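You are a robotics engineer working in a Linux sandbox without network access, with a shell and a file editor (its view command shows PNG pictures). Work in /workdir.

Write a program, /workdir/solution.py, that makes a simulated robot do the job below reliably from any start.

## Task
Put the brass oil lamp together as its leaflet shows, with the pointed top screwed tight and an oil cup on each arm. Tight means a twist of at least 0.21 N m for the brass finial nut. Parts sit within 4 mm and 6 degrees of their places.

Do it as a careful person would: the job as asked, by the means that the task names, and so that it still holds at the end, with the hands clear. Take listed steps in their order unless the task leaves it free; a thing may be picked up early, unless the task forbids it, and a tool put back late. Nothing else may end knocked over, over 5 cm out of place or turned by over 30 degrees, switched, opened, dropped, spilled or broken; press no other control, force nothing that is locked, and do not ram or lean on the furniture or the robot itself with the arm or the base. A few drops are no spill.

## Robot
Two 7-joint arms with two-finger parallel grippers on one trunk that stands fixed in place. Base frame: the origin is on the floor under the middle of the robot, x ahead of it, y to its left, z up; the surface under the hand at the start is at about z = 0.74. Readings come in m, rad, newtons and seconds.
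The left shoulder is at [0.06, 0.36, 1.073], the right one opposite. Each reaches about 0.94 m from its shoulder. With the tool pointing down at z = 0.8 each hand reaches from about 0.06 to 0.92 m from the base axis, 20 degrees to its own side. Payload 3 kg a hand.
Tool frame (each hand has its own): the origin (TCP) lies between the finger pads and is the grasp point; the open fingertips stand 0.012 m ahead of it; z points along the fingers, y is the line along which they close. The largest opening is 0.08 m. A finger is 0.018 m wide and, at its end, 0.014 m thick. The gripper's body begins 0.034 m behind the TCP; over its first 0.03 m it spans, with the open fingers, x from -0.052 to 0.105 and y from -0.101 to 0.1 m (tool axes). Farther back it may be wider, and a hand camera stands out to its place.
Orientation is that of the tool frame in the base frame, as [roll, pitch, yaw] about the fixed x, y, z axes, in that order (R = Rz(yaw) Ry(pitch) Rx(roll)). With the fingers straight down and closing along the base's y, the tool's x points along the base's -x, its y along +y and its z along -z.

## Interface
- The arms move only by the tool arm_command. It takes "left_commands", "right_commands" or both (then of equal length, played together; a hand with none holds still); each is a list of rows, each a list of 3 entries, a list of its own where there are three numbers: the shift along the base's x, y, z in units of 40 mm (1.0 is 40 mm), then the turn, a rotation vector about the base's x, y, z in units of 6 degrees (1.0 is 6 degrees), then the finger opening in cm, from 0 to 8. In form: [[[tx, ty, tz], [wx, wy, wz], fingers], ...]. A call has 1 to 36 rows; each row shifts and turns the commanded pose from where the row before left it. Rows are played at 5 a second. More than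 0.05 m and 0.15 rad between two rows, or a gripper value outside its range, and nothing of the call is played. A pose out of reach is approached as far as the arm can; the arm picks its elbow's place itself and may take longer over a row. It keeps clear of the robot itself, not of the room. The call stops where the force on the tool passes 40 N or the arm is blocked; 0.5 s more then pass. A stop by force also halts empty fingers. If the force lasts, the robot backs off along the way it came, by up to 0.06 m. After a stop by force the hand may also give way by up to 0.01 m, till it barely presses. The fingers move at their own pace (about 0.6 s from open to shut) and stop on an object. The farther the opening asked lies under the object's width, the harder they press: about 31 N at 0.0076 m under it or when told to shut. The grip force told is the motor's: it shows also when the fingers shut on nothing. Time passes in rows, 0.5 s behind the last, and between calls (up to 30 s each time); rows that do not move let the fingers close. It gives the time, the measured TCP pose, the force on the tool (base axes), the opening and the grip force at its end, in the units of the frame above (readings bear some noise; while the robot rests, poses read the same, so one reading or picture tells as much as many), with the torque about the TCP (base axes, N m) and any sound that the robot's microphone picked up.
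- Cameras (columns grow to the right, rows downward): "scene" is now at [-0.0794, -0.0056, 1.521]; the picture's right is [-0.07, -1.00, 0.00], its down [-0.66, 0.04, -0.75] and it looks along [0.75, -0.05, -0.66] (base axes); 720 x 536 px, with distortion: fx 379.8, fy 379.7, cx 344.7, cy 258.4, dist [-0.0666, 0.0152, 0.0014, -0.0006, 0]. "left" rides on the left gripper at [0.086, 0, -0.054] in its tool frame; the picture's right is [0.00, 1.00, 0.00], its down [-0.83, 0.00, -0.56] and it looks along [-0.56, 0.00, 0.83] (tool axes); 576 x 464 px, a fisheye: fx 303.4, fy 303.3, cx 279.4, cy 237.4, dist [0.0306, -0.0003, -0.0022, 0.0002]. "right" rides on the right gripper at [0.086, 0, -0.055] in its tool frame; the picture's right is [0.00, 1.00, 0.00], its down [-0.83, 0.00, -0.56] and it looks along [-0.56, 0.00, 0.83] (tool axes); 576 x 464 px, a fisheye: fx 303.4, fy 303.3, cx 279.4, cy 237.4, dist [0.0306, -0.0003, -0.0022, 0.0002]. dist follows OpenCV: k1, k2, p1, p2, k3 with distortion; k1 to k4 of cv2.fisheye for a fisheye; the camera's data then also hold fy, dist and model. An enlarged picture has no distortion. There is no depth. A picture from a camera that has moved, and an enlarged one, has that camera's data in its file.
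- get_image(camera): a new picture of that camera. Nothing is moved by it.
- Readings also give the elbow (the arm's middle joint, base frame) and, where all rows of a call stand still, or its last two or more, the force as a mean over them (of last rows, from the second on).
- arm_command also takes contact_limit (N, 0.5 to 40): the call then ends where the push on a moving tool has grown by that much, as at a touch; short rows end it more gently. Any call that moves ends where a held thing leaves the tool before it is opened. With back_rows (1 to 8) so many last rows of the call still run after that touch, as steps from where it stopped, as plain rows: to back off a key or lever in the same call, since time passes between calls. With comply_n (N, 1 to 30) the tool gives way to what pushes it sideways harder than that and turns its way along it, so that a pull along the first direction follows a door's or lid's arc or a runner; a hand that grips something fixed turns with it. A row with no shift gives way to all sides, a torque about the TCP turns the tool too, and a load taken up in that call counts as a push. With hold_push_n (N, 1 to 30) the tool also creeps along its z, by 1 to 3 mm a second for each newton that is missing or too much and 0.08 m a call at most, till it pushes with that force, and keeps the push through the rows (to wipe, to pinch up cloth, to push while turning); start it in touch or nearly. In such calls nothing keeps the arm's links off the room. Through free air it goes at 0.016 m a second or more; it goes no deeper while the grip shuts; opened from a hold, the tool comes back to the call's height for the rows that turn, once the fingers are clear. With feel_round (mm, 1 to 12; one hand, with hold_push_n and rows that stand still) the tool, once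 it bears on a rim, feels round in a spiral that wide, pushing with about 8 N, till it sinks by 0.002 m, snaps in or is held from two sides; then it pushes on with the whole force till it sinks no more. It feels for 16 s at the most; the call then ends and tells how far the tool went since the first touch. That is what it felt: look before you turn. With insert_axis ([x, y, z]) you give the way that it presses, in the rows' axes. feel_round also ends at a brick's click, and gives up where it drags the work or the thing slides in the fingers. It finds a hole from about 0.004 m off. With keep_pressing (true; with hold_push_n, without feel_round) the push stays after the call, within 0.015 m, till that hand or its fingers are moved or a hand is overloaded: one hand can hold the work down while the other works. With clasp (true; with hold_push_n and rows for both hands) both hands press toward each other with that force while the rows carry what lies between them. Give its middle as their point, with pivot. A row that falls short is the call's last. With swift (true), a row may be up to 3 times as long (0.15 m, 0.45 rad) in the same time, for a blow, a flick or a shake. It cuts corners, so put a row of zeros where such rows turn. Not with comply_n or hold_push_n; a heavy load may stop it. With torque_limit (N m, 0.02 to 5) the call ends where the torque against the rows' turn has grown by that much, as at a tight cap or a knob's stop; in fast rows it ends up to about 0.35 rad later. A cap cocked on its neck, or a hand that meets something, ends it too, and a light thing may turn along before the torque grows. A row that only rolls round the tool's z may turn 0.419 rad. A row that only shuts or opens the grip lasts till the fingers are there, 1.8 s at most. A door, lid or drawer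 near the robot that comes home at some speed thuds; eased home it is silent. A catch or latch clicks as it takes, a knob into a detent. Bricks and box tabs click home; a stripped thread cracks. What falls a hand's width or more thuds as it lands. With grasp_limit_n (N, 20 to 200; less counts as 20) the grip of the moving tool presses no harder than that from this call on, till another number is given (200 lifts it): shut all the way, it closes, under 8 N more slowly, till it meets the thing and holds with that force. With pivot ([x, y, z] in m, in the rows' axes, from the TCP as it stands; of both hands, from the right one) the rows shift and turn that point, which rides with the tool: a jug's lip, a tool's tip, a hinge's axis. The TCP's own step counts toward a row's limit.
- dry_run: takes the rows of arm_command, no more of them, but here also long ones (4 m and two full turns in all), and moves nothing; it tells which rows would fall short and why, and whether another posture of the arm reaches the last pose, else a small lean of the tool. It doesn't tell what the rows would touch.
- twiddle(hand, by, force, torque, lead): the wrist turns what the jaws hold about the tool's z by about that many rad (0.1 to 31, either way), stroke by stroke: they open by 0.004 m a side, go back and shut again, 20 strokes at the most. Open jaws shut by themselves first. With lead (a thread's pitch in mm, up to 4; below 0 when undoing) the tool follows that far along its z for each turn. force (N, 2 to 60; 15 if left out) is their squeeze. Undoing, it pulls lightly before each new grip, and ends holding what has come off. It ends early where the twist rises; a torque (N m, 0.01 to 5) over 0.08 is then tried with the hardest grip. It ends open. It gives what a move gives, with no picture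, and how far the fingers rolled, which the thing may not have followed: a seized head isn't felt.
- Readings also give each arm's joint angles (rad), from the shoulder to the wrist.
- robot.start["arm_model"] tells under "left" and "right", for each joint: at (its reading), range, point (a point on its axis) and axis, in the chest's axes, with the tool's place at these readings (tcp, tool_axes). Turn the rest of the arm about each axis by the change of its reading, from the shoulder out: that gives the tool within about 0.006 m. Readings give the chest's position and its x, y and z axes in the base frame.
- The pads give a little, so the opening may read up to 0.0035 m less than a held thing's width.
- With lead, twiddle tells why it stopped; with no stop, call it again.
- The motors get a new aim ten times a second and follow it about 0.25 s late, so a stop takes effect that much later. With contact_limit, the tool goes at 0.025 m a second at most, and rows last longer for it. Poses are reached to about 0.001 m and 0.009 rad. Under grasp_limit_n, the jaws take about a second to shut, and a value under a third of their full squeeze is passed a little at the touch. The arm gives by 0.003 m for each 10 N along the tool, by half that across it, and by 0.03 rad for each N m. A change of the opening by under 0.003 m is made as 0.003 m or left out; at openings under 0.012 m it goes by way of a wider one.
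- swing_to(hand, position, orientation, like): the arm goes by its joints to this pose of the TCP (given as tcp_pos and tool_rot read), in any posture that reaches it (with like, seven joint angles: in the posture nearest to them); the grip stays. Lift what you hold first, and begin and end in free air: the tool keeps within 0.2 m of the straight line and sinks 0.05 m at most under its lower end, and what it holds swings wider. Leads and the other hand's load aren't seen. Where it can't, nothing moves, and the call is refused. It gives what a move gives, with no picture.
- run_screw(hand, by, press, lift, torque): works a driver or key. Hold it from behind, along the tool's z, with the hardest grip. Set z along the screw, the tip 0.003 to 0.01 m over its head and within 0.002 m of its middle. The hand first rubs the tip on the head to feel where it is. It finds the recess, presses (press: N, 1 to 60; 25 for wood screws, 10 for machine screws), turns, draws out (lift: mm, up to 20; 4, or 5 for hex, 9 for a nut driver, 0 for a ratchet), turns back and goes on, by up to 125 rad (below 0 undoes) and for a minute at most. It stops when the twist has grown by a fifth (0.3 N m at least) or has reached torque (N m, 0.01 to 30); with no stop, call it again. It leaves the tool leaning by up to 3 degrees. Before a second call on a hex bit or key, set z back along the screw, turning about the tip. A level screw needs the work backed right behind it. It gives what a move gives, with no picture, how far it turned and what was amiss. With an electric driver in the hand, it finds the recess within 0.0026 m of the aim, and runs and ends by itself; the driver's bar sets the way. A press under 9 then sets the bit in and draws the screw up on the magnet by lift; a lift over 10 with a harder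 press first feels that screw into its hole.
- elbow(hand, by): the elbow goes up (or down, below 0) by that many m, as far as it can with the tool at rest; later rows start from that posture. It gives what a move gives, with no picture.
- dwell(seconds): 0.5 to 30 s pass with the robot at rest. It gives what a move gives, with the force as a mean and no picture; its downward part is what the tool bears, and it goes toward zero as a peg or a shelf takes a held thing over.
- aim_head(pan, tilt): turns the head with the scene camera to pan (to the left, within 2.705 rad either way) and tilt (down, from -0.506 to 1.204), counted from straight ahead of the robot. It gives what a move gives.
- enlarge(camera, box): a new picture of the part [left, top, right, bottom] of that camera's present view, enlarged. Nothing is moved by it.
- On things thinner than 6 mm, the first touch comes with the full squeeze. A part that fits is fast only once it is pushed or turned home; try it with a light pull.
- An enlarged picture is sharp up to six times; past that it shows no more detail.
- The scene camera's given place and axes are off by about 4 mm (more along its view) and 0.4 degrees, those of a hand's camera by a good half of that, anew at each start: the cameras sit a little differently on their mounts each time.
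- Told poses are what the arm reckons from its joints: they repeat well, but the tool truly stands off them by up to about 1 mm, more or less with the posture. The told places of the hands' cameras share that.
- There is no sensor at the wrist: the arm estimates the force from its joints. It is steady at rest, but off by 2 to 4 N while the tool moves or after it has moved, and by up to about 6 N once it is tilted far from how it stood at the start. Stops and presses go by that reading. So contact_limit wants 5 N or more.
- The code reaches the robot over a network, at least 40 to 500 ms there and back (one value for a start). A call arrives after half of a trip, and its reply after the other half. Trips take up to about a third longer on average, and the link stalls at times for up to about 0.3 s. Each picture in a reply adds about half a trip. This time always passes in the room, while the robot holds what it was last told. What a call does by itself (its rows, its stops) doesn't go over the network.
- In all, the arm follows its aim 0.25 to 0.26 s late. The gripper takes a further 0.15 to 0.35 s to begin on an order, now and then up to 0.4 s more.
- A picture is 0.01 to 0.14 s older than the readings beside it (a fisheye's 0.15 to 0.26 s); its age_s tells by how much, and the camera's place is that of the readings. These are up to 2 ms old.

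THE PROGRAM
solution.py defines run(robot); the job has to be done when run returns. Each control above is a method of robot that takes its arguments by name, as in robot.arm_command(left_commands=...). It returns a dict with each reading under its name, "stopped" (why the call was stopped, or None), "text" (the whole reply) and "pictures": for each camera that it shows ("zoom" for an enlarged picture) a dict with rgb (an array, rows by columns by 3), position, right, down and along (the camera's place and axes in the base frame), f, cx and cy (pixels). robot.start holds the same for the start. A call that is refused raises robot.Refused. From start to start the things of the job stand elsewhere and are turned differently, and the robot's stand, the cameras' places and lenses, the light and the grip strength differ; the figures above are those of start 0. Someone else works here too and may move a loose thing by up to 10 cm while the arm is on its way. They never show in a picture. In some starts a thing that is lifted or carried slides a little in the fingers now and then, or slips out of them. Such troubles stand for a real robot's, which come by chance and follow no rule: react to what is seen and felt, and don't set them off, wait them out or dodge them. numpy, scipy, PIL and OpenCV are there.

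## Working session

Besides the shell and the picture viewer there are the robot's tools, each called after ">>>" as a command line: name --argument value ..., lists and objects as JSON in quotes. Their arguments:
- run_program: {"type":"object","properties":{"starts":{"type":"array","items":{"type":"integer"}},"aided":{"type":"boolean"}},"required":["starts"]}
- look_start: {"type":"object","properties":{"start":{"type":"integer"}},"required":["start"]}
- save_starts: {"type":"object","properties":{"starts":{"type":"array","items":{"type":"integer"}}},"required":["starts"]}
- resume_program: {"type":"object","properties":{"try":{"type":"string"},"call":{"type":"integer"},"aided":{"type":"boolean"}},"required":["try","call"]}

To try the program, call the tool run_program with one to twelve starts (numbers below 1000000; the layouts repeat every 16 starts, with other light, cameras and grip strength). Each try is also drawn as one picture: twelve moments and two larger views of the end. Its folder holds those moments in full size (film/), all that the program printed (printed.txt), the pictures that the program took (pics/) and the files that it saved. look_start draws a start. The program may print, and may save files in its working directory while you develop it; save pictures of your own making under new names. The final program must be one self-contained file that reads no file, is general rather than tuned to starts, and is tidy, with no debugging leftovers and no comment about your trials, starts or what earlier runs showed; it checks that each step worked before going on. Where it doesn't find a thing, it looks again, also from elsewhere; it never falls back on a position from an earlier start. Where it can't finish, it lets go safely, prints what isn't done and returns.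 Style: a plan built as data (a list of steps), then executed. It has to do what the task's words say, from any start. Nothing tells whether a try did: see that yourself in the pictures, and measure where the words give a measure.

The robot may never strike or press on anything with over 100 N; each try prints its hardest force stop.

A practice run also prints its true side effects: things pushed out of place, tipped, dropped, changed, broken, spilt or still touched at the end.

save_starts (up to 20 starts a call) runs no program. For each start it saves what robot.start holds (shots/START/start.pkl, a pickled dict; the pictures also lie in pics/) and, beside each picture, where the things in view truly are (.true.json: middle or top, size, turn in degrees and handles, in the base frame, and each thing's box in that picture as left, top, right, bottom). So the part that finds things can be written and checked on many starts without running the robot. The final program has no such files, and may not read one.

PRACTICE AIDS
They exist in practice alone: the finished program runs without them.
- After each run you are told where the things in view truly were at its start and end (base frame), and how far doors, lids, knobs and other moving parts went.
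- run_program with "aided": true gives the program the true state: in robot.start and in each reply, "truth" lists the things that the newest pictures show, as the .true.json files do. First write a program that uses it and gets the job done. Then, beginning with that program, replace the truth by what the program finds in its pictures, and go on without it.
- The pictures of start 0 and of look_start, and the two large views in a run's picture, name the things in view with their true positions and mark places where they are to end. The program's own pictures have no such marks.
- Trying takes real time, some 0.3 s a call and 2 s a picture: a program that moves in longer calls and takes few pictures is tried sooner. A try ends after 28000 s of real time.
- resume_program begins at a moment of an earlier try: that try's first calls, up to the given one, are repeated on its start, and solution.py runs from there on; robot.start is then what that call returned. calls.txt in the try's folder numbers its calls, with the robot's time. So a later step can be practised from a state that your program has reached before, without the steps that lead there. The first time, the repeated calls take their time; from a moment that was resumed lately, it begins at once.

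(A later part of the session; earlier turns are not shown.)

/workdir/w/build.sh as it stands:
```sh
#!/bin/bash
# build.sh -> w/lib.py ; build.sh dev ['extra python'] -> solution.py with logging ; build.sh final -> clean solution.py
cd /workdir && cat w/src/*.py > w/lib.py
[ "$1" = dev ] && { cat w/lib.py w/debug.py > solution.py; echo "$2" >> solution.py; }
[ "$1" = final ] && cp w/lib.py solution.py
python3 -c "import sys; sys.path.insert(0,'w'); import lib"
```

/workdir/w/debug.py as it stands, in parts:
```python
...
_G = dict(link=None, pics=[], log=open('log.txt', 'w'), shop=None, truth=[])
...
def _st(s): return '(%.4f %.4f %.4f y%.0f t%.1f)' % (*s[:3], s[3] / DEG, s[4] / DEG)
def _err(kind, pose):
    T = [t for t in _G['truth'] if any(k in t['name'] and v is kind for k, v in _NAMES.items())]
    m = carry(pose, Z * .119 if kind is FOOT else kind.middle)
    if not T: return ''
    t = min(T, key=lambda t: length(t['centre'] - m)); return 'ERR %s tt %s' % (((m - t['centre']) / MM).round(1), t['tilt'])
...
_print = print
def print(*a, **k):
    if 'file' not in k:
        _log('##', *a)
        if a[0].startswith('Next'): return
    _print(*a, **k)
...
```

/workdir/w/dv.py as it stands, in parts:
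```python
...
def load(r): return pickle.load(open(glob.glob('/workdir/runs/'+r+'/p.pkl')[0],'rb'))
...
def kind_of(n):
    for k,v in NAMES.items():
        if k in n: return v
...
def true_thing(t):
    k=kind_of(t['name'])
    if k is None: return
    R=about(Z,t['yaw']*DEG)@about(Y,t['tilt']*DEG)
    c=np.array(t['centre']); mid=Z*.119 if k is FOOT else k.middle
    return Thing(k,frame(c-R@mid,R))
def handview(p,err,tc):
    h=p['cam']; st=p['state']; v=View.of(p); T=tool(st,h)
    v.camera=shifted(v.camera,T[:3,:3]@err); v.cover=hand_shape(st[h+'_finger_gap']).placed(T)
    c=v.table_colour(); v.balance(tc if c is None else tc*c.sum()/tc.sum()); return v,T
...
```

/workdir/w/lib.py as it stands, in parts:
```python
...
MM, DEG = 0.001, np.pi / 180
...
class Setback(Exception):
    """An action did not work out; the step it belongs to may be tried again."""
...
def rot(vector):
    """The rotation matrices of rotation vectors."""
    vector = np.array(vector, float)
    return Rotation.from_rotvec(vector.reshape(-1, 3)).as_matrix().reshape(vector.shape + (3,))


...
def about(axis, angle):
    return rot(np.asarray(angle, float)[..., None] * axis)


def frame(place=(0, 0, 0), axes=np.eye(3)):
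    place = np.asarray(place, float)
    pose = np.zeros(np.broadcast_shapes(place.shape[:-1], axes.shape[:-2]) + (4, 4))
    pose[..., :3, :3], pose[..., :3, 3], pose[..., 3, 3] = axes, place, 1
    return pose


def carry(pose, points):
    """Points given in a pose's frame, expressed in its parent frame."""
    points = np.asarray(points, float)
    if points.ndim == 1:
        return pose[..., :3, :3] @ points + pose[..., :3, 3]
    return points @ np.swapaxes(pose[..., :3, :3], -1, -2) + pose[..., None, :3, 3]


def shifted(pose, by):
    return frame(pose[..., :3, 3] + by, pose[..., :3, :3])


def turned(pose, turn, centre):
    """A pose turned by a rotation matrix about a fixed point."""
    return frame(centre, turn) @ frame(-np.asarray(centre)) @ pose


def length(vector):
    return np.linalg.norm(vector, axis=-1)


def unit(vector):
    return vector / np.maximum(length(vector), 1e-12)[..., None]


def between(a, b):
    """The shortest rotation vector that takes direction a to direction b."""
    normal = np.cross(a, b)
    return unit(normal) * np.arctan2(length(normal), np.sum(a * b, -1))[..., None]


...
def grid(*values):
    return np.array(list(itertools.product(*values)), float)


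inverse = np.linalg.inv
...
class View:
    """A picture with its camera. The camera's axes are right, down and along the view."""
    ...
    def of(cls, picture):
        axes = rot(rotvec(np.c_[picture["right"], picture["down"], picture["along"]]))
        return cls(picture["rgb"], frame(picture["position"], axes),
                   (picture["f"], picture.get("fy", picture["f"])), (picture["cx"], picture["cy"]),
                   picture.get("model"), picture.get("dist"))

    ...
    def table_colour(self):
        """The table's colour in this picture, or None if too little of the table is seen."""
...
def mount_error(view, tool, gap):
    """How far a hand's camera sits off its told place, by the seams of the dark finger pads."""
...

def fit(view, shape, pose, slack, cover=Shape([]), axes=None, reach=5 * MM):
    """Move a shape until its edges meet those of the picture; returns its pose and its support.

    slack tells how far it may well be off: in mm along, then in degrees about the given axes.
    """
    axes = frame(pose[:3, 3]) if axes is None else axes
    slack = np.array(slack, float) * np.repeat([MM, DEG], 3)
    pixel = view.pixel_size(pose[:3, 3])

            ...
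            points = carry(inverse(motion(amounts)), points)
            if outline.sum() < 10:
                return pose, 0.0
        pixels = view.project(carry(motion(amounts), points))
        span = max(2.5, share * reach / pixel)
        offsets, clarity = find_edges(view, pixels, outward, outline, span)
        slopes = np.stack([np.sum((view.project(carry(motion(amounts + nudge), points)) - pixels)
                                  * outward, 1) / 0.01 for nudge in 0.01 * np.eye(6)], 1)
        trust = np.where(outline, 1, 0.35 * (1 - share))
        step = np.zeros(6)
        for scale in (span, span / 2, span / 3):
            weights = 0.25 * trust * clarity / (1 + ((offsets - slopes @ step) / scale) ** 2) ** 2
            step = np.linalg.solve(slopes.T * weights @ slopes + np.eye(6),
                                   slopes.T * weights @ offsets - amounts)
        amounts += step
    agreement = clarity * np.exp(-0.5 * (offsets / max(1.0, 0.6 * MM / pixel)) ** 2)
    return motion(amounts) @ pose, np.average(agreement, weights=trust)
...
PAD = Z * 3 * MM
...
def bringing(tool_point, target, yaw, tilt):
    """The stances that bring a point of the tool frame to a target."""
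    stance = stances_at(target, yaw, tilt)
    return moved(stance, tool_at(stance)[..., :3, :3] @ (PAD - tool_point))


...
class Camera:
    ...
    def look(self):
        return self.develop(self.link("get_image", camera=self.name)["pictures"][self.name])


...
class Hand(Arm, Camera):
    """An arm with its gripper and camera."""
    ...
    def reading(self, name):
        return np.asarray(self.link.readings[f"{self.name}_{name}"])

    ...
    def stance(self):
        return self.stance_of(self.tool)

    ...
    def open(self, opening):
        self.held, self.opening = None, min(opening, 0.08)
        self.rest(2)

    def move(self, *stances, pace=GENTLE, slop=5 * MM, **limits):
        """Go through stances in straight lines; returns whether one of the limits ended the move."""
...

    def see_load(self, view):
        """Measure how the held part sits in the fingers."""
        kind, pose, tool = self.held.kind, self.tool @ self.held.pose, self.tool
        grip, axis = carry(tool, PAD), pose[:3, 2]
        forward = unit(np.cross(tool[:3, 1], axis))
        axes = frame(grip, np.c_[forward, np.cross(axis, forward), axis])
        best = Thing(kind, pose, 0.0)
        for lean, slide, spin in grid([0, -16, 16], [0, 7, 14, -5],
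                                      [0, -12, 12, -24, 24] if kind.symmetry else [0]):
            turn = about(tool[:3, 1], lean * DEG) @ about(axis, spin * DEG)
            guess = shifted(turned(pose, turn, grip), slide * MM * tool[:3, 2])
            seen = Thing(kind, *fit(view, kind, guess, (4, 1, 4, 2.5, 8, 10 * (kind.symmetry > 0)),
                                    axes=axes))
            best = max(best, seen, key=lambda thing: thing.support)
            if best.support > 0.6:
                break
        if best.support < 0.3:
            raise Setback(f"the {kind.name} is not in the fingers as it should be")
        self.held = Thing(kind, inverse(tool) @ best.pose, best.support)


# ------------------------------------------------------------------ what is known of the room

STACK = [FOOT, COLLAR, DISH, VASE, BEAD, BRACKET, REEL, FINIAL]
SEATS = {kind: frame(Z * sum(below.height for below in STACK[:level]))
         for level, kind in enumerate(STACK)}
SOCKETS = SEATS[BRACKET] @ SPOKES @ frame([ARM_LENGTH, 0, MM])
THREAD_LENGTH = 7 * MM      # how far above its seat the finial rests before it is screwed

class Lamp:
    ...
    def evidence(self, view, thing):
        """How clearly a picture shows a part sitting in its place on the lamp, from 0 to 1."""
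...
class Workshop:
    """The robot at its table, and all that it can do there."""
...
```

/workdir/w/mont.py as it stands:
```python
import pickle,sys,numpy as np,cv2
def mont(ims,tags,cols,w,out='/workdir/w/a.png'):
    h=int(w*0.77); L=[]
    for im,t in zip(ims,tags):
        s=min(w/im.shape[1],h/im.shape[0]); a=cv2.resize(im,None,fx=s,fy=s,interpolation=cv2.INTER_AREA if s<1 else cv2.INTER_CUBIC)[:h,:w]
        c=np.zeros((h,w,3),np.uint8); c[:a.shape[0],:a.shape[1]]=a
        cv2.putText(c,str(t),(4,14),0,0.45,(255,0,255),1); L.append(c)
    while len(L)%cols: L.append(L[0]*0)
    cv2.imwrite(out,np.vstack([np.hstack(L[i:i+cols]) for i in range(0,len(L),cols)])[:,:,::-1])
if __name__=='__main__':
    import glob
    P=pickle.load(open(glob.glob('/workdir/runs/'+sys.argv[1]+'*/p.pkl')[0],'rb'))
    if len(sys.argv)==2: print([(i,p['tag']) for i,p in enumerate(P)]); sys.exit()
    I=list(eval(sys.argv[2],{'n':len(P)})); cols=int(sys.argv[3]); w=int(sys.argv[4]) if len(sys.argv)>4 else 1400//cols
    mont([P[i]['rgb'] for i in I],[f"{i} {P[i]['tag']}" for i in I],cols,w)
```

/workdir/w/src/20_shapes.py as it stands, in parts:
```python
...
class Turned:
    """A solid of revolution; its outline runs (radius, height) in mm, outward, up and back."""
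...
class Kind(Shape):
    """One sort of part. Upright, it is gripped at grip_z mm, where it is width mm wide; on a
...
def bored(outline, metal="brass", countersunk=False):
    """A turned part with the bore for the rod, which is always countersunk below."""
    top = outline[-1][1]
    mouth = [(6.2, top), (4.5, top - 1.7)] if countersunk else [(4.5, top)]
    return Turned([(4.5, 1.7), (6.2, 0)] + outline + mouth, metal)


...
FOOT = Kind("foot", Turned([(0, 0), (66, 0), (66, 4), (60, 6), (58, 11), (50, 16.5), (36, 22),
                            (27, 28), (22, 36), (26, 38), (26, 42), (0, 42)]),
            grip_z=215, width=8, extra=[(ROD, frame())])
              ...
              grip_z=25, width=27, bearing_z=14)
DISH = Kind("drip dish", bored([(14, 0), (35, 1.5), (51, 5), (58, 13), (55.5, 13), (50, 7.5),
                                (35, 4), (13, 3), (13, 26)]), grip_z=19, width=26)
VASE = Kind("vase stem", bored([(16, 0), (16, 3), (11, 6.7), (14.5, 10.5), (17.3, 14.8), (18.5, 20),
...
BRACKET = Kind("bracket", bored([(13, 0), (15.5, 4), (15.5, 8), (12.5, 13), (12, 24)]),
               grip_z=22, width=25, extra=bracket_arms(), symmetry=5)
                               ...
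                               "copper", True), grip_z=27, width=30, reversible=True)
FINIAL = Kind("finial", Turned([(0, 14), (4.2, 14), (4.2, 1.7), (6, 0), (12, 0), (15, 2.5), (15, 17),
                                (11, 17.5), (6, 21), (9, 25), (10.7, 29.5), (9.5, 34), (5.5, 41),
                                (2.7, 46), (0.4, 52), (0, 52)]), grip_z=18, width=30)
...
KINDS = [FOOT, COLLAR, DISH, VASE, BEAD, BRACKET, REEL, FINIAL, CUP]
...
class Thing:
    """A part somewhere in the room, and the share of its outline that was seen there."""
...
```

View /workdir/w/a.png

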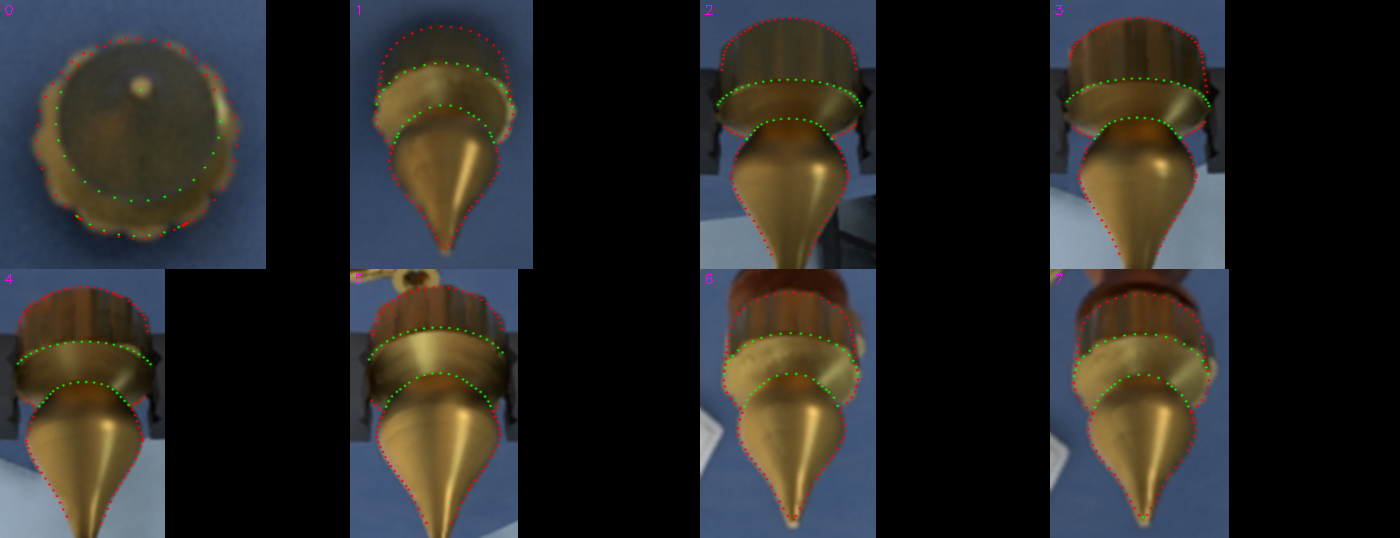

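```bash
cd /workdir && cat > w/ed.py <<'E'
import glob
def sub(name, old, new, count=1):
    f=glob.glob(f'/workdir/w/src/{name}*.py')[0] if name[0].isdigit() else name
    s=open(f).read()
    assert s.count(old)>=1, ('missing', old[:60])
    assert count==0 or s.count(old)==count, ('count', s.count(old), old[:60])
    open(f,'w').write(s.replace(old,new))
def between_(name, start, end, new):
    f=glob.glob(f'/workdir/w/src/{name}*.py')[0]
    s=open(f).read(); i=s.index(start); j=s.index(end,i+1) if end else len(s)
    open(f,'w').write(s[:i]+new+s[j:])
E
cat > w/t3.py <<'E'
from ed import *
sub('20','''bored([(14, 0), (35, 1.5), (51, 5), (58, 13), (55.5, 13), (50, 7.5),
                                (35, 4), (13, 3), (13, 26)])''','''bored([(14, 0), (35, 1), (52.3, 4.5), (58, 12), (56.6, 12), (49, 7.5),
                                (35, 4), (12.6, 3), (12.6, 26)])''')
between_('20','FINIAL = Kind','KINDS =','''FINIAL = Kind("finial", Turned([(0, 14), (4.2, 14), (4.2, 1.7), (6, 0), (11.5, 0), (14.5, 3.5),
                                (15, 17), (13, 17.5), (7, 21), (10, 25.5), (11.2, 31), (9.5, 35),
                                (5.5, 41), (3.7, 45), (0.4, 52), (0, 52)]), grip_z=18, width=30)
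CUP = Kind("oil cup", Turned([(0, 0), (2.2, 0), (3.6, 2), (3.6, 11.6), (7.5, 11.8), (16.5, 17),
                              (20.5, 21), (21, 26), (21.2, 31.5), (19.2, 31.5), (18.5, 23),
                              (16, 19), (0, 19)]), grip_z=24, width=42)
''')
between_('50','    def see_load',None,'''    def see_load(self, view):
        """Measure how the held part sits in the fingers; a change needs clear evidence."""
        kind, pose, tool = self.held.kind, self.tool @ self.held.pose, self.tool
        grip, axis = carry(tool, PAD), pose[:3, 2]
        forward = unit(np.cross(tool[:3, 1], axis))
        axes = frame(grip, np.c_[forward, np.cross(axis, forward), axis])

        def fitted(lean, slide, spin, lean_slack):
            turn = about(tool[:3, 1], lean * DEG) @ about(axis, spin * DEG)
            guess = shifted(turned(pose, turn, grip), slide * MM * unit(tool[:3, 2] - Z))
            slack = (4, 1.5, 4, lean_slack / 3, lean_slack, 10 * (kind.symmetry > 0))
            return Thing(kind, *fit(view, kind, guess, slack, axes=axes, reach=3 * MM, creases=0.5))

        def merit(thing):
            lean = length(between(axis, thing.pose[:3, 2]))
            slide = length(thing.middle - carry(pose, kind.middle))
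            return thing.support - 0.025 * np.sqrt(lean / DEG) - 0.005 * slide / MM

        best = fitted(0, 0, 0, 0.4)
        for lean, slide, spin in grid([0, -10, 10, -22, 22], [0, 5, 10, -4, 15],
                                      [0, -10, 10] if kind.symmetry else [0]):
            best = max(best, fitted(lean, slide, spin, 8), key=merit)
            if merit(best) > 0.62:
                break
        if best.support < 0.3:
            raise Setback(f"the {kind.name} is not in the fingers as it should be")
        self.held = Thing(kind, inverse(tool) @ best.pose, best.support)
''')
sub('30','axes=None, reach=5 * MM):','axes=None, reach=5 * MM, creases=0):')
sub('30','0.35 * (1 - share))','max(creases, 0.35 * (1 - share)))')
sub('/workdir/w/dv.py',"mid=Z*.119 if k is FOOT else k.middle","mid=Z*.119 if k is FOOT else Z*.015 if k is CUP else k.middle")
sub('/workdir/w/debug.py',"Z * .119 if kind is FOOT else kind.middle","Z * .119 if kind is FOOT else Z * .015 if kind is CUP else kind.middle")
E
cd w && python3 t3.py && ./build.sh && cat > tl.py <<'E'
from dv import *
import types,time
rng=np.random.default_rng(1)
print([round(np.degrees(np.arccos(r[2,2]))) for r in FINIAL.rests],[round(np.degrees(np.arccos(r[2,2]))) for r in CUP.rests])
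K={k.name:k for k in KINDS}
for run in sys.argv[1:]:
  P=load(run); s=pickle.load(open(f'/workdir/runs/{run}/start.pkl','rb'))
  C={h:(mount_error(View.of(s['pictures'][h]),tool(s,h),s[h+'_finger_gap']),View.of(s['pictures'][h]).table_colour()) for h in ('left','right')}
  for i,p in enumerate(P):
    if p['cam']=='scene' or not p['held'][p['cam']]: continue
    k=K[p['held'][p['cam']][0]]; v,T=handview(p,*C[p['cam']])
    t=min([true_thing(t) for t in p['state']['truth'] if kind_of(t['name']) is k],key=lambda t:length(t.middle-T[:3,3]))
    if t.pose[2,2]<np.cos(1.5*DEG): continue
    if k is BRACKET:
        q=T@p['held'][p['cam']][1]; t.pose=frame(q[:3,3],rot(between(q[:3,2],Z))@q[:3,:3])
    ref,sup=fit(v,k,t.pose,(2,2,2,.3,.3,5*(k is BRACKET)),reach=2*MM,creases=.5)
    out=[];t0=time.time()
    for slide,lean in ((0,0),(0,0),(7,0),(0,8),(6,-12)):
        d=-Z if rng.random()<.5 else T[:3,2]
        g=shifted(turned(ref,about(T[:3,1],(lean+rng.normal()*.7)*DEG),carry(T,PAD)),-d*slide*MM+rng.normal(size=3)*MM)
        h=types.SimpleNamespace(held=Thing(k,inverse(T)@g),tool=T)
        try:
            Hand.see_load(h,v); q=T@h.held.pose
            out.append('%4.1fmm %4.1f° %.2f'%(length(q[:3,3]-ref[:3,3])/MM,length(between(q[:3,2],ref[:3,2]))/DEG,h.held.support))
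        except Setback: out.append('FAIL')
    print('%3d %-11s %.2f |'%(i,k.name,sup),' | '.join(out),'%.1fs'%((time.time()-t0)/5))
E
python3 tl.py 013_start0
```

```text
[0, 105] [0, 180, 49]
  6 bell collar 0.66 |  0.6mm  0.6° 0.67 |  1.4mm  1.4° 0.68 |  1.8mm  1.6° 0.71 |  1.5mm  1.4° 0.71 |  1.4mm  1.3° 0.70 0.1s
  7 bell collar 0.80 |  0.3mm  1.1° 0.84 |  0.2mm  1.0° 0.83 |  0.3mm  1.1° 0.83 |  0.2mm  1.0° 0.83 |  0.3mm  1.1° 0.83 0.0s
  8 bell collar 0.85 |  0.1mm  0.8° 0.86 |  0.1mm  0.8° 0.86 |  0.1mm  0.9° 0.86 |  0.1mm  0.8° 0.86 |  0.2mm  0.9° 0.85 0.0s
 11 drip dish   0.64 |  0.1mm  0.1° 0.65 |  0.0mm  0.0° 0.64 |  0.2mm  0.1° 0.65 |  0.2mm  0.1° 0.65 |  0.2mm  0.1° 0.64 0.4s
 16 vase stem   0.76 |  0.7mm  2.7° 0.86 |  0.7mm  2.9° 0.86 |  0.7mm  2.8° 0.86 |  0.7mm  2.8° 0.86 |  0.4mm  1.7° 0.84 0.1s
 21 ball bead   0.93 |  0.6mm  0.9° 0.94 |  0.3mm  0.3° 0.93 |  0.1mm  0.2° 0.94 |  0.4mm  0.4° 0.94 |  0.8mm  4.4° 0.92 0.0s
 22 ball bead   0.98 |  0.1mm  0.4° 0.98 |  0.2mm  0.8° 0.98 |  0.1mm  0.2° 0.98 |  0.2mm  1.0° 0.99 |  0.7mm  4.0° 0.90 0.0s
 23 ball bead   0.99 |  0.1mm  0.4° 0.99 |  0.1mm  0.1° 0.98 |  0.1mm  0.5° 0.99 |  0.1mm  0.8° 0.99 |  0.6mm  3.7° 0.90 0.0s
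 25 ball bead   0.97 |  0.3mm  1.2° 0.99 |  0.4mm  0.9° 0.97 |  0.1mm  0.5° 0.97 |  0.3mm  1.0° 0.99 |  0.6mm  3.2° 0.96 0.0s
 28 bracket     0.54 |  0.1mm  0.2° 0.55 |  0.1mm  0.2° 0.56 |  0.1mm  0.2° 0.54 |  0.1mm  0.2° 0.55 |  0.1mm  0.2° 0.54 12.4s
 29 bracket     0.61 |  0.0mm  0.0° 0.61 |  0.0mm  0.0° 0.61 |  0.0mm  0.0° 0.62 |  0.0mm  0.0° 0.61 |  0.4mm  0.2° 0.53 12.3s
 30 bracket     0.61 |  0.1mm  0.1° 0.61 |  0.0mm  0.0° 0.61 |  0.0mm  0.0° 0.61 |  0.0mm  0.0° 0.61 |  0.0mm  0.0° 0.59 12.4s
 33 reel stem   0.85 |  0.1mm  0.1° 0.85 |  0.1mm  0.1° 0.85 |  0.2mm  0.1° 0.84 |  0.2mm  0.1° 0.84 |  0.2mm  0.0° 0.85 0.1s
 34 reel stem   0.88 |  0.1mm  0.4° 0.89 |  0.1mm  0.0° 0.88 |  0.2mm  0.5° 0.89 |  0.1mm  0.4° 0.89 |  0.1mm  0.4° 0.88 0.0s
 35 reel stem   0.87 |  0.4mm  1.2° 0.90 |  0.4mm  1.1° 0.90 |  0.3mm  1.1° 0.90 |  0.3mm  1.1° 0.88 |  0.4mm  1.2° 0.90 0.0s
 41 finial      0.91 |  0.3mm  0.4° 0.91 |  0.4mm  1.0° 0.89 |  0.3mm  0.1° 0.90 |  0.4mm  0.8° 0.89 |  0.4mm  0.6° 0.88 0.0s
 48 finial      0.77 |  0.7mm  2.8° 0.80 |  0.2mm  0.7° 0.78 |  0.6mm  1.8° 0.81 |  0.9mm  3.5° 0.80 |  0.4mm  0.6° 0.79 0.0s
 50 finial      0.76 |  0.3mm  0.7° 0.79 |  1.0mm  3.1° 0.82 |  0.5mm  0.4° 0.79 |  1.2mm  4.1° 0.81 |  0.5mm  1.3° 0.81 0.0s
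 51 finial      0.68 |  0.6mm  2.2° 0.72 |  0.7mm  2.0° 0.72 |  0.1mm  0.1° 0.69 |  0.9mm  3.1° 0.72 |  0.4mm  1.4° 0.72 0.1s
 66 oil cup     0.71 |  0.1mm  0.1° 0.71 |  0.4mm  0.4° 0.71 |  0.2mm  0.4° 0.72 |  0.5mm  0.7° 0.72 |  0.5mm  0.6° 0.71 0.1s
 70 oil cup     0.91 |  0.1mm  0.2° 0.92 |  0.5mm  0.4° 0.91 |  0.1mm  0.2° 0.92 |  0.1mm  0.3° 0.92 |  0.1mm  0.2° 0.92 0.1s
 71 oil cup     0.61 |  0.4mm  0.1° 0.62 |  0.4mm  0.4° 0.62 |  3.2mm  0.1° 0.61 |  3.3mm  0.1° 0.62 |  0.6mm  0.5° 0.64 0.5s
 75 oil cup     0.54 |  0.5mm  0.3° 0.53 |  0.6mm  0.5° 0.54 |  1.7mm  1.4° 0.55 |  2.0mm  1.4° 0.54 |  2.5mm  1.3° 0.55 0.6s
 76 oil cup     0.73 |  0.2mm  0.3° 0.74 |  0.3mm  0.2° 0.73 |  0.5mm  0.5° 0.74 |  0.2mm  0.3° 0.72 |  0.3mm  0.3° 0.74 0.1s
 77 oil cup     0.74 |  0.6mm  0.6° 0.75 |  0.1mm  0.1° 0.74 |  0.8mm  0.7° 0.75 |  0.7mm  0.7° 0.73 |  0.7mm  0.7° 0.74 0.0s
 80 oil cup     0.58 |  0.4mm  0.2° 0.61 |  0.4mm  0.3° 0.60 |  0.2mm  0.3° 0.60 |  0.2mm  0.3° 0.59 |  0.2mm  0.3° 0.60 0.5s
 81 oil cup     0.84 |  0.2mm  0.2° 0.83 |  0.2mm  0.2° 0.83 |  0.4mm  0.3° 0.84 |  0.2mm  0.2° 0.84 |  0.2mm  0.2° 0.83 0.0s
```

```bash
cd /workdir/w && cat > t3.py <<'E'
from ed import *
sub('50','''        for lean, slide, spin in grid([0, -10, 10, -22, 22], [0, 5, 10, -4, 15],
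                                      [0, -10, 10] if kind.symmetry else [0]):
            best = max(best, fitted(lean, slide, spin, 8), key=merit)
            if merit(best) > 0.62:''','''        for lean, slide, spin in grid([0, -10, 10, -22, 22], [0, 5, 10, -4, 15],
                                      [0, -12, 12] if kind.symmetry else [0]):
            best = max(best, fitted(lean, slide, spin, 8), key=merit)
            if best.support > (0.52 if kind.symmetry else 0.66):''')
E
python3 t3.py; cat > x1.py <<'E'
RESUME=('013_start0',8)
def _run(robot):
    shop=Workshop(robot); h=shop.hands[0]; h.opening=0
    def rep(tag):
        h.look(); t=[t for t in _G['truth'] if 'collar' in t['name']][0]
        _print(tag,_st(h.stance),'gap',h.gap,'grip',h.reading('grip_force'),'F',h.reading('contact_force'),'padz-in %.0f'%((h.stance[2]-t['centre'][2]+.013)/MM),t['centre'],t['tilt'],t['yaw'])
    rep('start')
    s=h.stance; pivot=carry(inverse(h.tool),s[:3]-Z*PIV*MM); c=carry(h.tool,pivot)
    for t in np.arange(36,58,3):
        h.move(bringing(pivot,c,s[3],t*DEG)); rep(t)
PIV=11
E
./build.sh dev "$(cat x1.py)"
```

```text
(no output)
```

>>> resume_program --try "013_start0" --call 32 --aided true

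```text
start 0: the program ran to its end; ended at 114 s after 16 calls; force stops 0; side effects: lamp base is still touched; picture: runs/014_start0/film.png
truly, at the start (base frame, m): brass lamp foot middle [0.765, -0.045, 0.859], turned 180.0 degrees; brass bell collar middle [0.699, 0.067, 0.753], turned 27.0 degrees; brass drip dish middle [0.831, 0.13, 0.753], turned -160.0 degrees; brass vase stem middle [0.592, 0.187, 0.765], turned -59.0 degrees; copper ball bead middle [0.86, 0.305, 0.753], turned -3.0 degrees; five-armed brass bracket middle [0.775, -0.241, 0.752], turned -25.0 degrees; copper reel stem middle [0.549, 0.253, 0.756], turned 105.0 degrees; brass oil cup middle [0.61, -0.003, 0.755], turned -160.0 degrees; brass oil cup middle [0.555, -0.342, 0.755], turned 90.0 degrees; brass oil cup middle [0.549, -0.123, 0.755], turned 147.0 degrees; brass oil cup middle [0.616, -0.492, 0.755], turned -25.0 degrees; brass oil cup middle [0.729, -0.399, 0.755], turned 37.0 degrees; brass finial nut middle [0.562, 0.325, 0.752], turned 144.0 degrees; drilled cup rail middle [0.62, -0.231, 0.747], turned -90.0 degrees
truly, at the end (base frame, m): brass lamp foot middle [0.742, -0.104, 0.86], turned 180.0 degrees; brass bell collar middle [0.742, -0.102, 0.796], turned 131.0 degrees; brass drip dish middle [0.831, 0.13, 0.753], turned -160.0 degrees; brass vase stem middle [0.592, 0.187, 0.765], turned -59.0 degrees; copper ball bead middle [0.86, 0.305, 0.753], turned -3.0 degrees; five-armed brass bracket middle [0.775, -0.241, 0.752], turned -25.0 degrees; copper reel stem middle [0.549, 0.253, 0.756], turned 105.0 degrees; brass oil cup middle [0.61, -0.003, 0.755], turned -160.0 degrees; brass oil cup middle [0.555, -0.342, 0.755], turned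 90.0 degrees; brass oil cup middle [0.549, -0.123, 0.755], turned 147.0 degrees; brass oil cup middle [0.616, -0.492, 0.755], turned -25.0 degrees; brass oil cup middle [0.729, -0.399, 0.755], turned 37.0 degrees; brass finial nut middle [0.562, 0.325, 0.752], turned 144.0 degrees; drilled cup rail middle [0.62, -0.231, 0.747], turned -90.0 degrees; oil lamp leaflet middle [1.064, -0.131, 0.873], turned -104.0 degrees
start (0.7379 -0.0956 0.9543 y-60 t33.2) gap 0.0262 grip 31.1 F [-2.2  1.6 -2.6] padz-in 25 [0.738, -0.098, 0.942] 1 27.0
36 (0.7379 -0.0945 0.9545 y-60 t35.6) gap 0.0262 grip 30.6 F [-1.9  0.7 -2.7] padz-in 25 [0.739, -0.097, 0.942] 1 27.0
39 (0.7373 -0.0949 0.9543 y-59 t39.0) gap 0.0258 grip 31.3 F [-1.1  1.1 -1.7] padz-in 25 [0.738, -0.098, 0.942] 1 27.0
42 (0.7363 -0.0932 0.9540 y-60 t42.0) gap 0.0238 grip 31.0 F [-5.2  4.1 -1.9] padz-in 29 [0.739, -0.098, 0.938] 0 14.0
45 (0.7370 -0.0933 0.9546 y-60 t45.3) gap 0.0238 grip 31.1 F [-5.2  5.2 -1.5] padz-in 29 [0.74, -0.099, 0.939] 1 14.0
48 (0.7366 -0.0927 0.9540 y-60 t47.8) gap 0.0238 grip 31.0 F [-4.9  3.6 -0.7] padz-in 28 [0.74, -0.099, 0.939] 0 14.0
51 (0.7360 -0.0932 0.9540 y-60 t50.9) gap 0.0235 grip 30.8 F [-4.9  5.5 -1.6] padz-in 28 [0.74, -0.1, 0.939] 1 15.0
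54 (0.7363 -0.0915 0.9537 y-60 t53.9) gap 0.0228 grip 30.5 F [-4.8  3.6 -1.2] padz-in 29 [0.741, -0.099, 0.938] 1 18.0
Traceback (most recent call last):
  File "solution.py", line 1885, in run
    try: _run(robot)
         ~~~~^^^^^^^
  File "solution.py", line 1899, in _run
    h.move(bringing(pivot,c,s[3],t*DEG)); rep(t)
    ~~~~~~^^^^^^^^^^^^^^^^^^^^^^^^^^^^^^
  File "solution.py", line 1819, in g
    try: r = f(*a, **k)
             ~^^^^^^^^^
  File "solution.py", line 981, in move
    raise Setback(f"the {self.name} arm was stopped: {stopped}")
<run_path>.Setback: the left arm was stopped: stopped in row 5 (left hand): the held thing left the tool; the commanded pose is now the measured one
```

```bash
cd /workdir && sed -n 205,216p runs/013_start0/log.txt | cut -c1-140; sed -n 262,285p runs/013_start0/log.txt | cut -c1-140;  sed -n 322,352p runs/013_start0/log.txt | cut -c1-140; grep -h -i -B2 -A4 "rolled" runs/01[01]*/printed.txt | cut -c1-200 | head -50
```

```text
 417.3 c170 p42   load finial sup 0.76 padin [-0.   0.8 16.8] uptilt 2.3 ERR [-0.4 -1.   0.8] truetilt 5
 417.3 c170 p42   bearing None
 420.9 c171 p42   move r (0.7387 -0.0999 1.0074 y45 t2.5) off [ 0.6 -0.3 -0.4] F [-0.7 -0.7 -2.2] gap 0.0292
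 421.7 c173 p43   load finial sup 0.72 padin [ 0.1  0.9 16.4] uptilt 2.0 ERR [-0.9 -0.7  1.2] truetilt 5
 421.7 c173 p43   bearing 0.6
 421.7 c173 p43   sight True [ 0.738 -0.1    0.74 ] yaw 60.3 sup 0.56 ERR [-0.2 -1.1  0. ] truetilt 0
 423.5 c174 p43   move r (0.7376 -0.0986 1.0074 y45 t1.6) off [-0.4  0.4 -0. ] F [-0.2 -0.2 -1.4] gap 0.0292
 423.5 c174 p43   lined up True [ 0.738 -0.1    0.74 ] ERR [-0.2 -1.1  0. ] truetilt 0
 426.2 c175 p43   move r (0.7385 -0.0984 0.9913 y45 t1.7) off [0.9 0.2 3.9] F [-1.2 -1.1  3.6] gap 0.0292
 427.8 c176 p43   move r (0.7370 -0.0995 1.0034 y45 t1.6) off [-0.6 -0.9 -4. ] F [ 0.3 -2.3 -1.5] gap 0.0275
 429.7 c177 p43   move r (0.6602 -0.0782 1.0210 y45 t1.7) off [0.1 0.7 0. ] F [ 0.5  0.  -2.4] gap 0.0275 q [-0.4  0.6  1.   1.7 -0.6  1.2 -
 430.6 c179 p44   sight True [ 0.738 -0.101  0.74 ] yaw 60.7 sup 0.63 ERR [-0.4 -1.8  0. ] truetilt 0
 477.7 c210 p51   move r (0.7379 -0.1000 1.0085 y90 t-15.3) off [-0.1  0.3  0.2] F [-0.4 -0.2 -1.2] gap 0.0275
 477.7 c210 p51   lined up True [ 0.738 -0.1    0.74 ] ERR [ 0.5 -1.2  0. ] truetilt 0
 480.2 c211 p51    stopped: stopped in row 9 (right hand): the force on the tool changed by as much as was asked; the commanded pose now lie
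 480.2 c211 p51   move r (0.7376 -0.0990 0.9917 y90 t-15.1) off [-0.3  1.   3.2] F [ 1.5  1.2 -0.4] gap 0.0275
 484.1 c213 p51   move r (0.7382 -0.0839 1.0542 y90 t-15.1) off [-0.2 -0.7 -0.1] F [ 0.3 -0.7 -1.8] gap 0.0507
 484.1 c214 p52   evidence finial 0.63 ERR [ 0.5 -1.2  0. ] truetilt 0
 484.1 c214 p52 ## Next: screw the finial tight.
 487.9 c215 p52   move r (0.7298 -0.1074 1.0471 y44 t11.7) off [-0.1 -0.   0.2] F [-0.7 -2.2  0.4] gap 0.0507 q [-0.4  0.6  0.9  1.6 -0.5  1
 487.9 c216 p53   sight True [ 0.737 -0.101  0.74 ] yaw 60.7 sup 0.66 ERR [ 0.1 -1.8  0. ] truetilt 0
 491.4 c217 p53   move r (0.7369 -0.0995 1.0175 y44 t0.2) off [0.3 0.6 0.2] F [-0.2 -1.2 -2.7] gap 0.0507
 493.4 c218 p53   move r (0.7369 -0.1005 0.9920 y44 t-0.1) off [ 0.2 -0.4 -0.3] F [ 2.3  0.1 -1.3] gap 0.0507
 558.7 c219 p53    TXT fingers rolled: 17.802
 558.7 c219 p53    TXT strokes: 7
 622.0 c220 p53    TXT fingers rolled: 15.882
 622.0 c220 p53    TXT strokes: 6
 629.7 c222 p53   move r (0.7380 -0.0990 0.9859 y94 t-0.1) off [ 0.5  0.4 -0.1] F [ 0.9 -0.7  0.5] gap 0.0425 q [ 0.1  0.7  0.3  1.4 -0.2  1
 631.4 c223 p53   shut 0.0275 31.1 [-0.7 -1.  -0.9]
 634.0 c224 p53   move r (0.7375 -0.0998 0.9859 y80 t-0.1) off [-0.2  0.  -0. ] F [-0.6 -1.2 -0.5] gap 0.0275
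 637.9 c227 p53   twist_held -0.08
 639.5 c228 p53   shut 0.0275 31.4 [-0.8 -1.7 -0.6]
 642.2 c229 p53   move r (0.7376 -0.0998 0.9858 y66 t-0.1) off [-0.1  0.1  0. ] F [-4.  -0.7 -0.5] gap 0.0275
 646.5 c232 p53   twist_held 0.0
 648.1 c233 p53   shut 0.0275 31.1 [ 0.4 -0.1 -0.8]
 650.8 c234 p53   move r (0.7375 -0.0997 0.9857 y52 t-0.1) off [-0.1  0.1 -0.1] F [-4.  -1.  -2.3] gap 0.0275
 768.6 c278 p59   move r (0.7371 -0.0983 0.9842 y94 t-0.1) off [-0.4  0.4 -0.4] F [ 0.3  0.1 -1.8] gap 0.0418 q [ 0.4  0.6  0.   1.4 -0.   1
 770.7 c279 p59   shut 0.0292 31.8 [ 1.9  1.  -1.4]
 773.4 c280 p59   move r (0.7375 -0.0988 0.9843 y80 t-0.0) off [ 0.1 -0.5 -0. ] F [ 0.   0.2 -1.4] gap 0.0275
 777.3 c283 p59   twist_held -0.05000000000000002
 778.9 c284 p59   shut 0.0275 30.7 [-0.2  0.2 -1.2]
 781.5 c285 p59   move r (0.7375 -0.0988 0.9843 y66 t-0.0) off [-0. -0.  0.] F [ 1.8  1.1 -3.3] gap 0.0275
 785.4 c288 p59   twist_held 0.26
 787.5 c289 p59   shut 0.0275 31.5 [ 1.1  0.7 -3.1]
 790.2 c290 p59   move r (0.7371 -0.0989 0.9846 y53 t-0.0) off [-0.4 -0.1  0.3] F [ 0.2 -1.5 -1.8] gap 0.0279
 794.1 c293 p59   twist_held 0.44999999999999996
 797.1 c294 p59   move r (0.7285 -0.1095 1.0482 y51 t11.9) off [-0.2 -0.1 -0. ] F [-0.6 -1.2 -1.9] gap 0.0418
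 797.1 c295 p60   sight True [ 0.737 -0.101  0.74 ] yaw 57.2 sup 0.68 ERR [-0.4 -2.   0. ] truetilt 0
 797.1 c295 p60   evidence finial 0.81 ERR [-0.4 -2.   0. ] truetilt 0
 797.1 c295 p60 ## Next: put oil cup 1 on its arm.
 797.1 c295 p60 PICK oil cup right (0.7312 -0.4037 0.7639 y45 t-24.0) cost 0.0
 806.8 c296 p60   move r (0.7496 -0.3847 0.8224 y45 t-23.8) off [-0.3  0.3 -0.9] F [ 0.   0.6 -1.6] gap 0.0619 q [ 0.2  1.  -0.2  1.2 -0.1  
 806.8 c297 p61   found oil cup [ 0.729 -0.399] 0.73
 809.5 c298 p61   move r (0.7432 -0.3843 0.8109 y45 t-24.1) off [-0.3  0.7 -0.1] F [ 0.5 -1.1 -1.3] gap 0.0619
 812.8 c299 p61   move r (0.7293 -0.3996 0.7658 y45 t-24.1) off [ 0.1 -0.2  0.5] F [-0.6 -0.5 -0.7] gap 0.0619
 814.4 c300 p61   shut 0.0408 31.0 [-0.6 -0.5 -1.2]
 817.0 c301 p61   move r (0.7423 -0.3871 0.8243 y45 t-24.1) off [ 0.2 -0.3 -0.4] F [-0.2  0.2 -1.2] gap 0.0408
 817.0 c302 p62   load oil cup sup 0.61 padin [-3.  -3.4 25.1] uptilt -16.9 ERR [ 2.3  1.6 -0.3] truetilt 2
 824.7 c303 p62   move r (0.6968 -0.0467 0.9774 y90 t-16.7) off [-0.6  0.5 -0.7] F [ 0.2 -0.3 -1.5] gap 0.0408 q [ 0.5  0.7 -0.   1.3 -0.2  
 825.5 c305 p63   sight True [ 0.737 -0.101  0.74 ] yaw 57.3 sup 0.55 ERR [ 0.2 -1.6  0. ] truetilt 0
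 825.5 c305 p63   load oil cup sup 0.75 padin [-0.  -0.5 23.4] uptilt -23.7 ERR [-0.5 -0.2  1.4] truetilt 8
 828.4 c306 p63   move r (0.6982 -0.0531 0.9585 y90 t-23.7) off [-0.3 -0.1  0. ] F [-1.  -0.7 -1.1] gap 0.0408
 831.4 c307 p63    stopped: stopped in row 12 (right hand): the force on the tool changed by as much as was asked; the commanded pose now li
 831.4 c307 p63   move r (0.6987 -0.0532 0.9363 y90 t-23.7) off [ 0.2 -0.2  6.8] F [-0.1 -0.5 -0.5] gap 0.0408
 835.2 c309 p63   move r (0.6990 -0.0269 0.9952 y90 t-23.7) off [ 0.4  0.2 -0.5] F [-2.  -0.5 -2.9] gap 0.0527
 835.2 c310 p64   evidence oil cup 0.71 ERR [-0.2 -0.7  0. ] truetilt 0
 835.2 c310 p64 ## Next: put oil cup 2 on its arm.
[{'name': 'brass finial nut', 'centre': [0.767, -0.045, 0.999], 'size': [0.03, 0.03, 0.052], 'yaw': 155.0, 'tilt': 0, 'foot_top_z': [0.973, 1.025]}]
   q [0.365, 0.874, 0.101, 0.942, -0.08, 1.335, 0.101] [0.3333, -0.247, 1.2129]
   TXT fingers rolled: 9.006
   TXT strokes: 5
 t 268.6 [0.7667, -0.0454, 0.9916] [3.138, -0.007, -2.375] [0.4, -1.1, -1.7] [0.17, 0.04, 0.0] 0.0456 0.0
[{'name': 'brass finial nut', 'centre': [0.767, -0.045, 0.998], 'size': [0.03, 0.03, 0.052], 'yaw': 1.0, 'tilt': 0, 'foot_top_z': [0.972, 1.024]}] [('lamp f', 180.0), ('drip d', 173.0), ('vase s', -52
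   TXT fingers rolled: 9.006
   TXT strokes: 5
 t 310.4 [0.767, -0.0451, 0.9902] [3.137, -0.01, -1.957] [1.6, -1.4, 0.3] [0.22, 0.16, 0.09] 0.0456 0.2
[{'name': 'brass finial nut', 'centre': [0.767, -0.045, 0.996], 'size': [0.03, 0.03, 0.052], 'yaw': -152.0, 'tilt': 0, 'foot_top_z': [0.97, 1.022]}] [('lamp f', 180.0), ('drip d', 173.0), ('vase s', -
   TXT fingers rolled: 9.006
   TXT strokes: 5
 t 352.3 [0.7671, -0.0447, 0.9886] [3.135, -0.006, -1.538] [0.4, -1.2, -1.6] [0.19, -0.11, 0.14] 0.0456 0.1
[{'name': 'brass finial nut', 'centre': [0.767, -0.045, 0.994], 'size': [0.03, 0.03, 0.052], 'yaw': 69.0, 'tilt': 0, 'foot_top_z': [0.968, 1.02]}] [('lamp f', 180.0), ('drip d', 173.0), ('vase s', -52
   TXT fingers rolled: 9.006
   TXT strokes: 4
 t 383.7 [0.7659, -0.0444, 0.9872] [-3.135, -0.003, 2.024] [1.0, -0.2, -1.3] [0.09, 0.02, 0.1] 0.0425 0.0
[{'name': 'brass finial nut', 'centre': [0.767, -0.045, 0.992], 'size': [0.03, 0.03, 0.052], 'yaw': -87.0, 'tilt': 0, 'foot_top_z': [0.966, 1.018]}] [('lamp f', 180.0), ('drip d', 173.0), ('vase s', -
STOP twiddle the twist at the wrist rose to the torque asked for
   TXT fingers rolled: 2.164
   TXT strokes: 3
   TXT stopped: the twist at the wrist rose to the torque asked for
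 t 409.2 [0.7666, -0.0451, 0.987] [3.14, -0.012, -2.725] [1.0, 0.1, -0.2] [-0.04, 0.08, 0.38] 0.0435 0.1
[{'name': 'brass finial nut', 'centre': [0.767, -0.045, 0.992], 'size': [0.03, 0.03, 0.052], 'yaw': 142.0, 'tilt': 0, 'foot_top_z': [0.966, 1.018]}] [('lamp f', 180.0), ('drip d', 173.0), ('vase s', -
```

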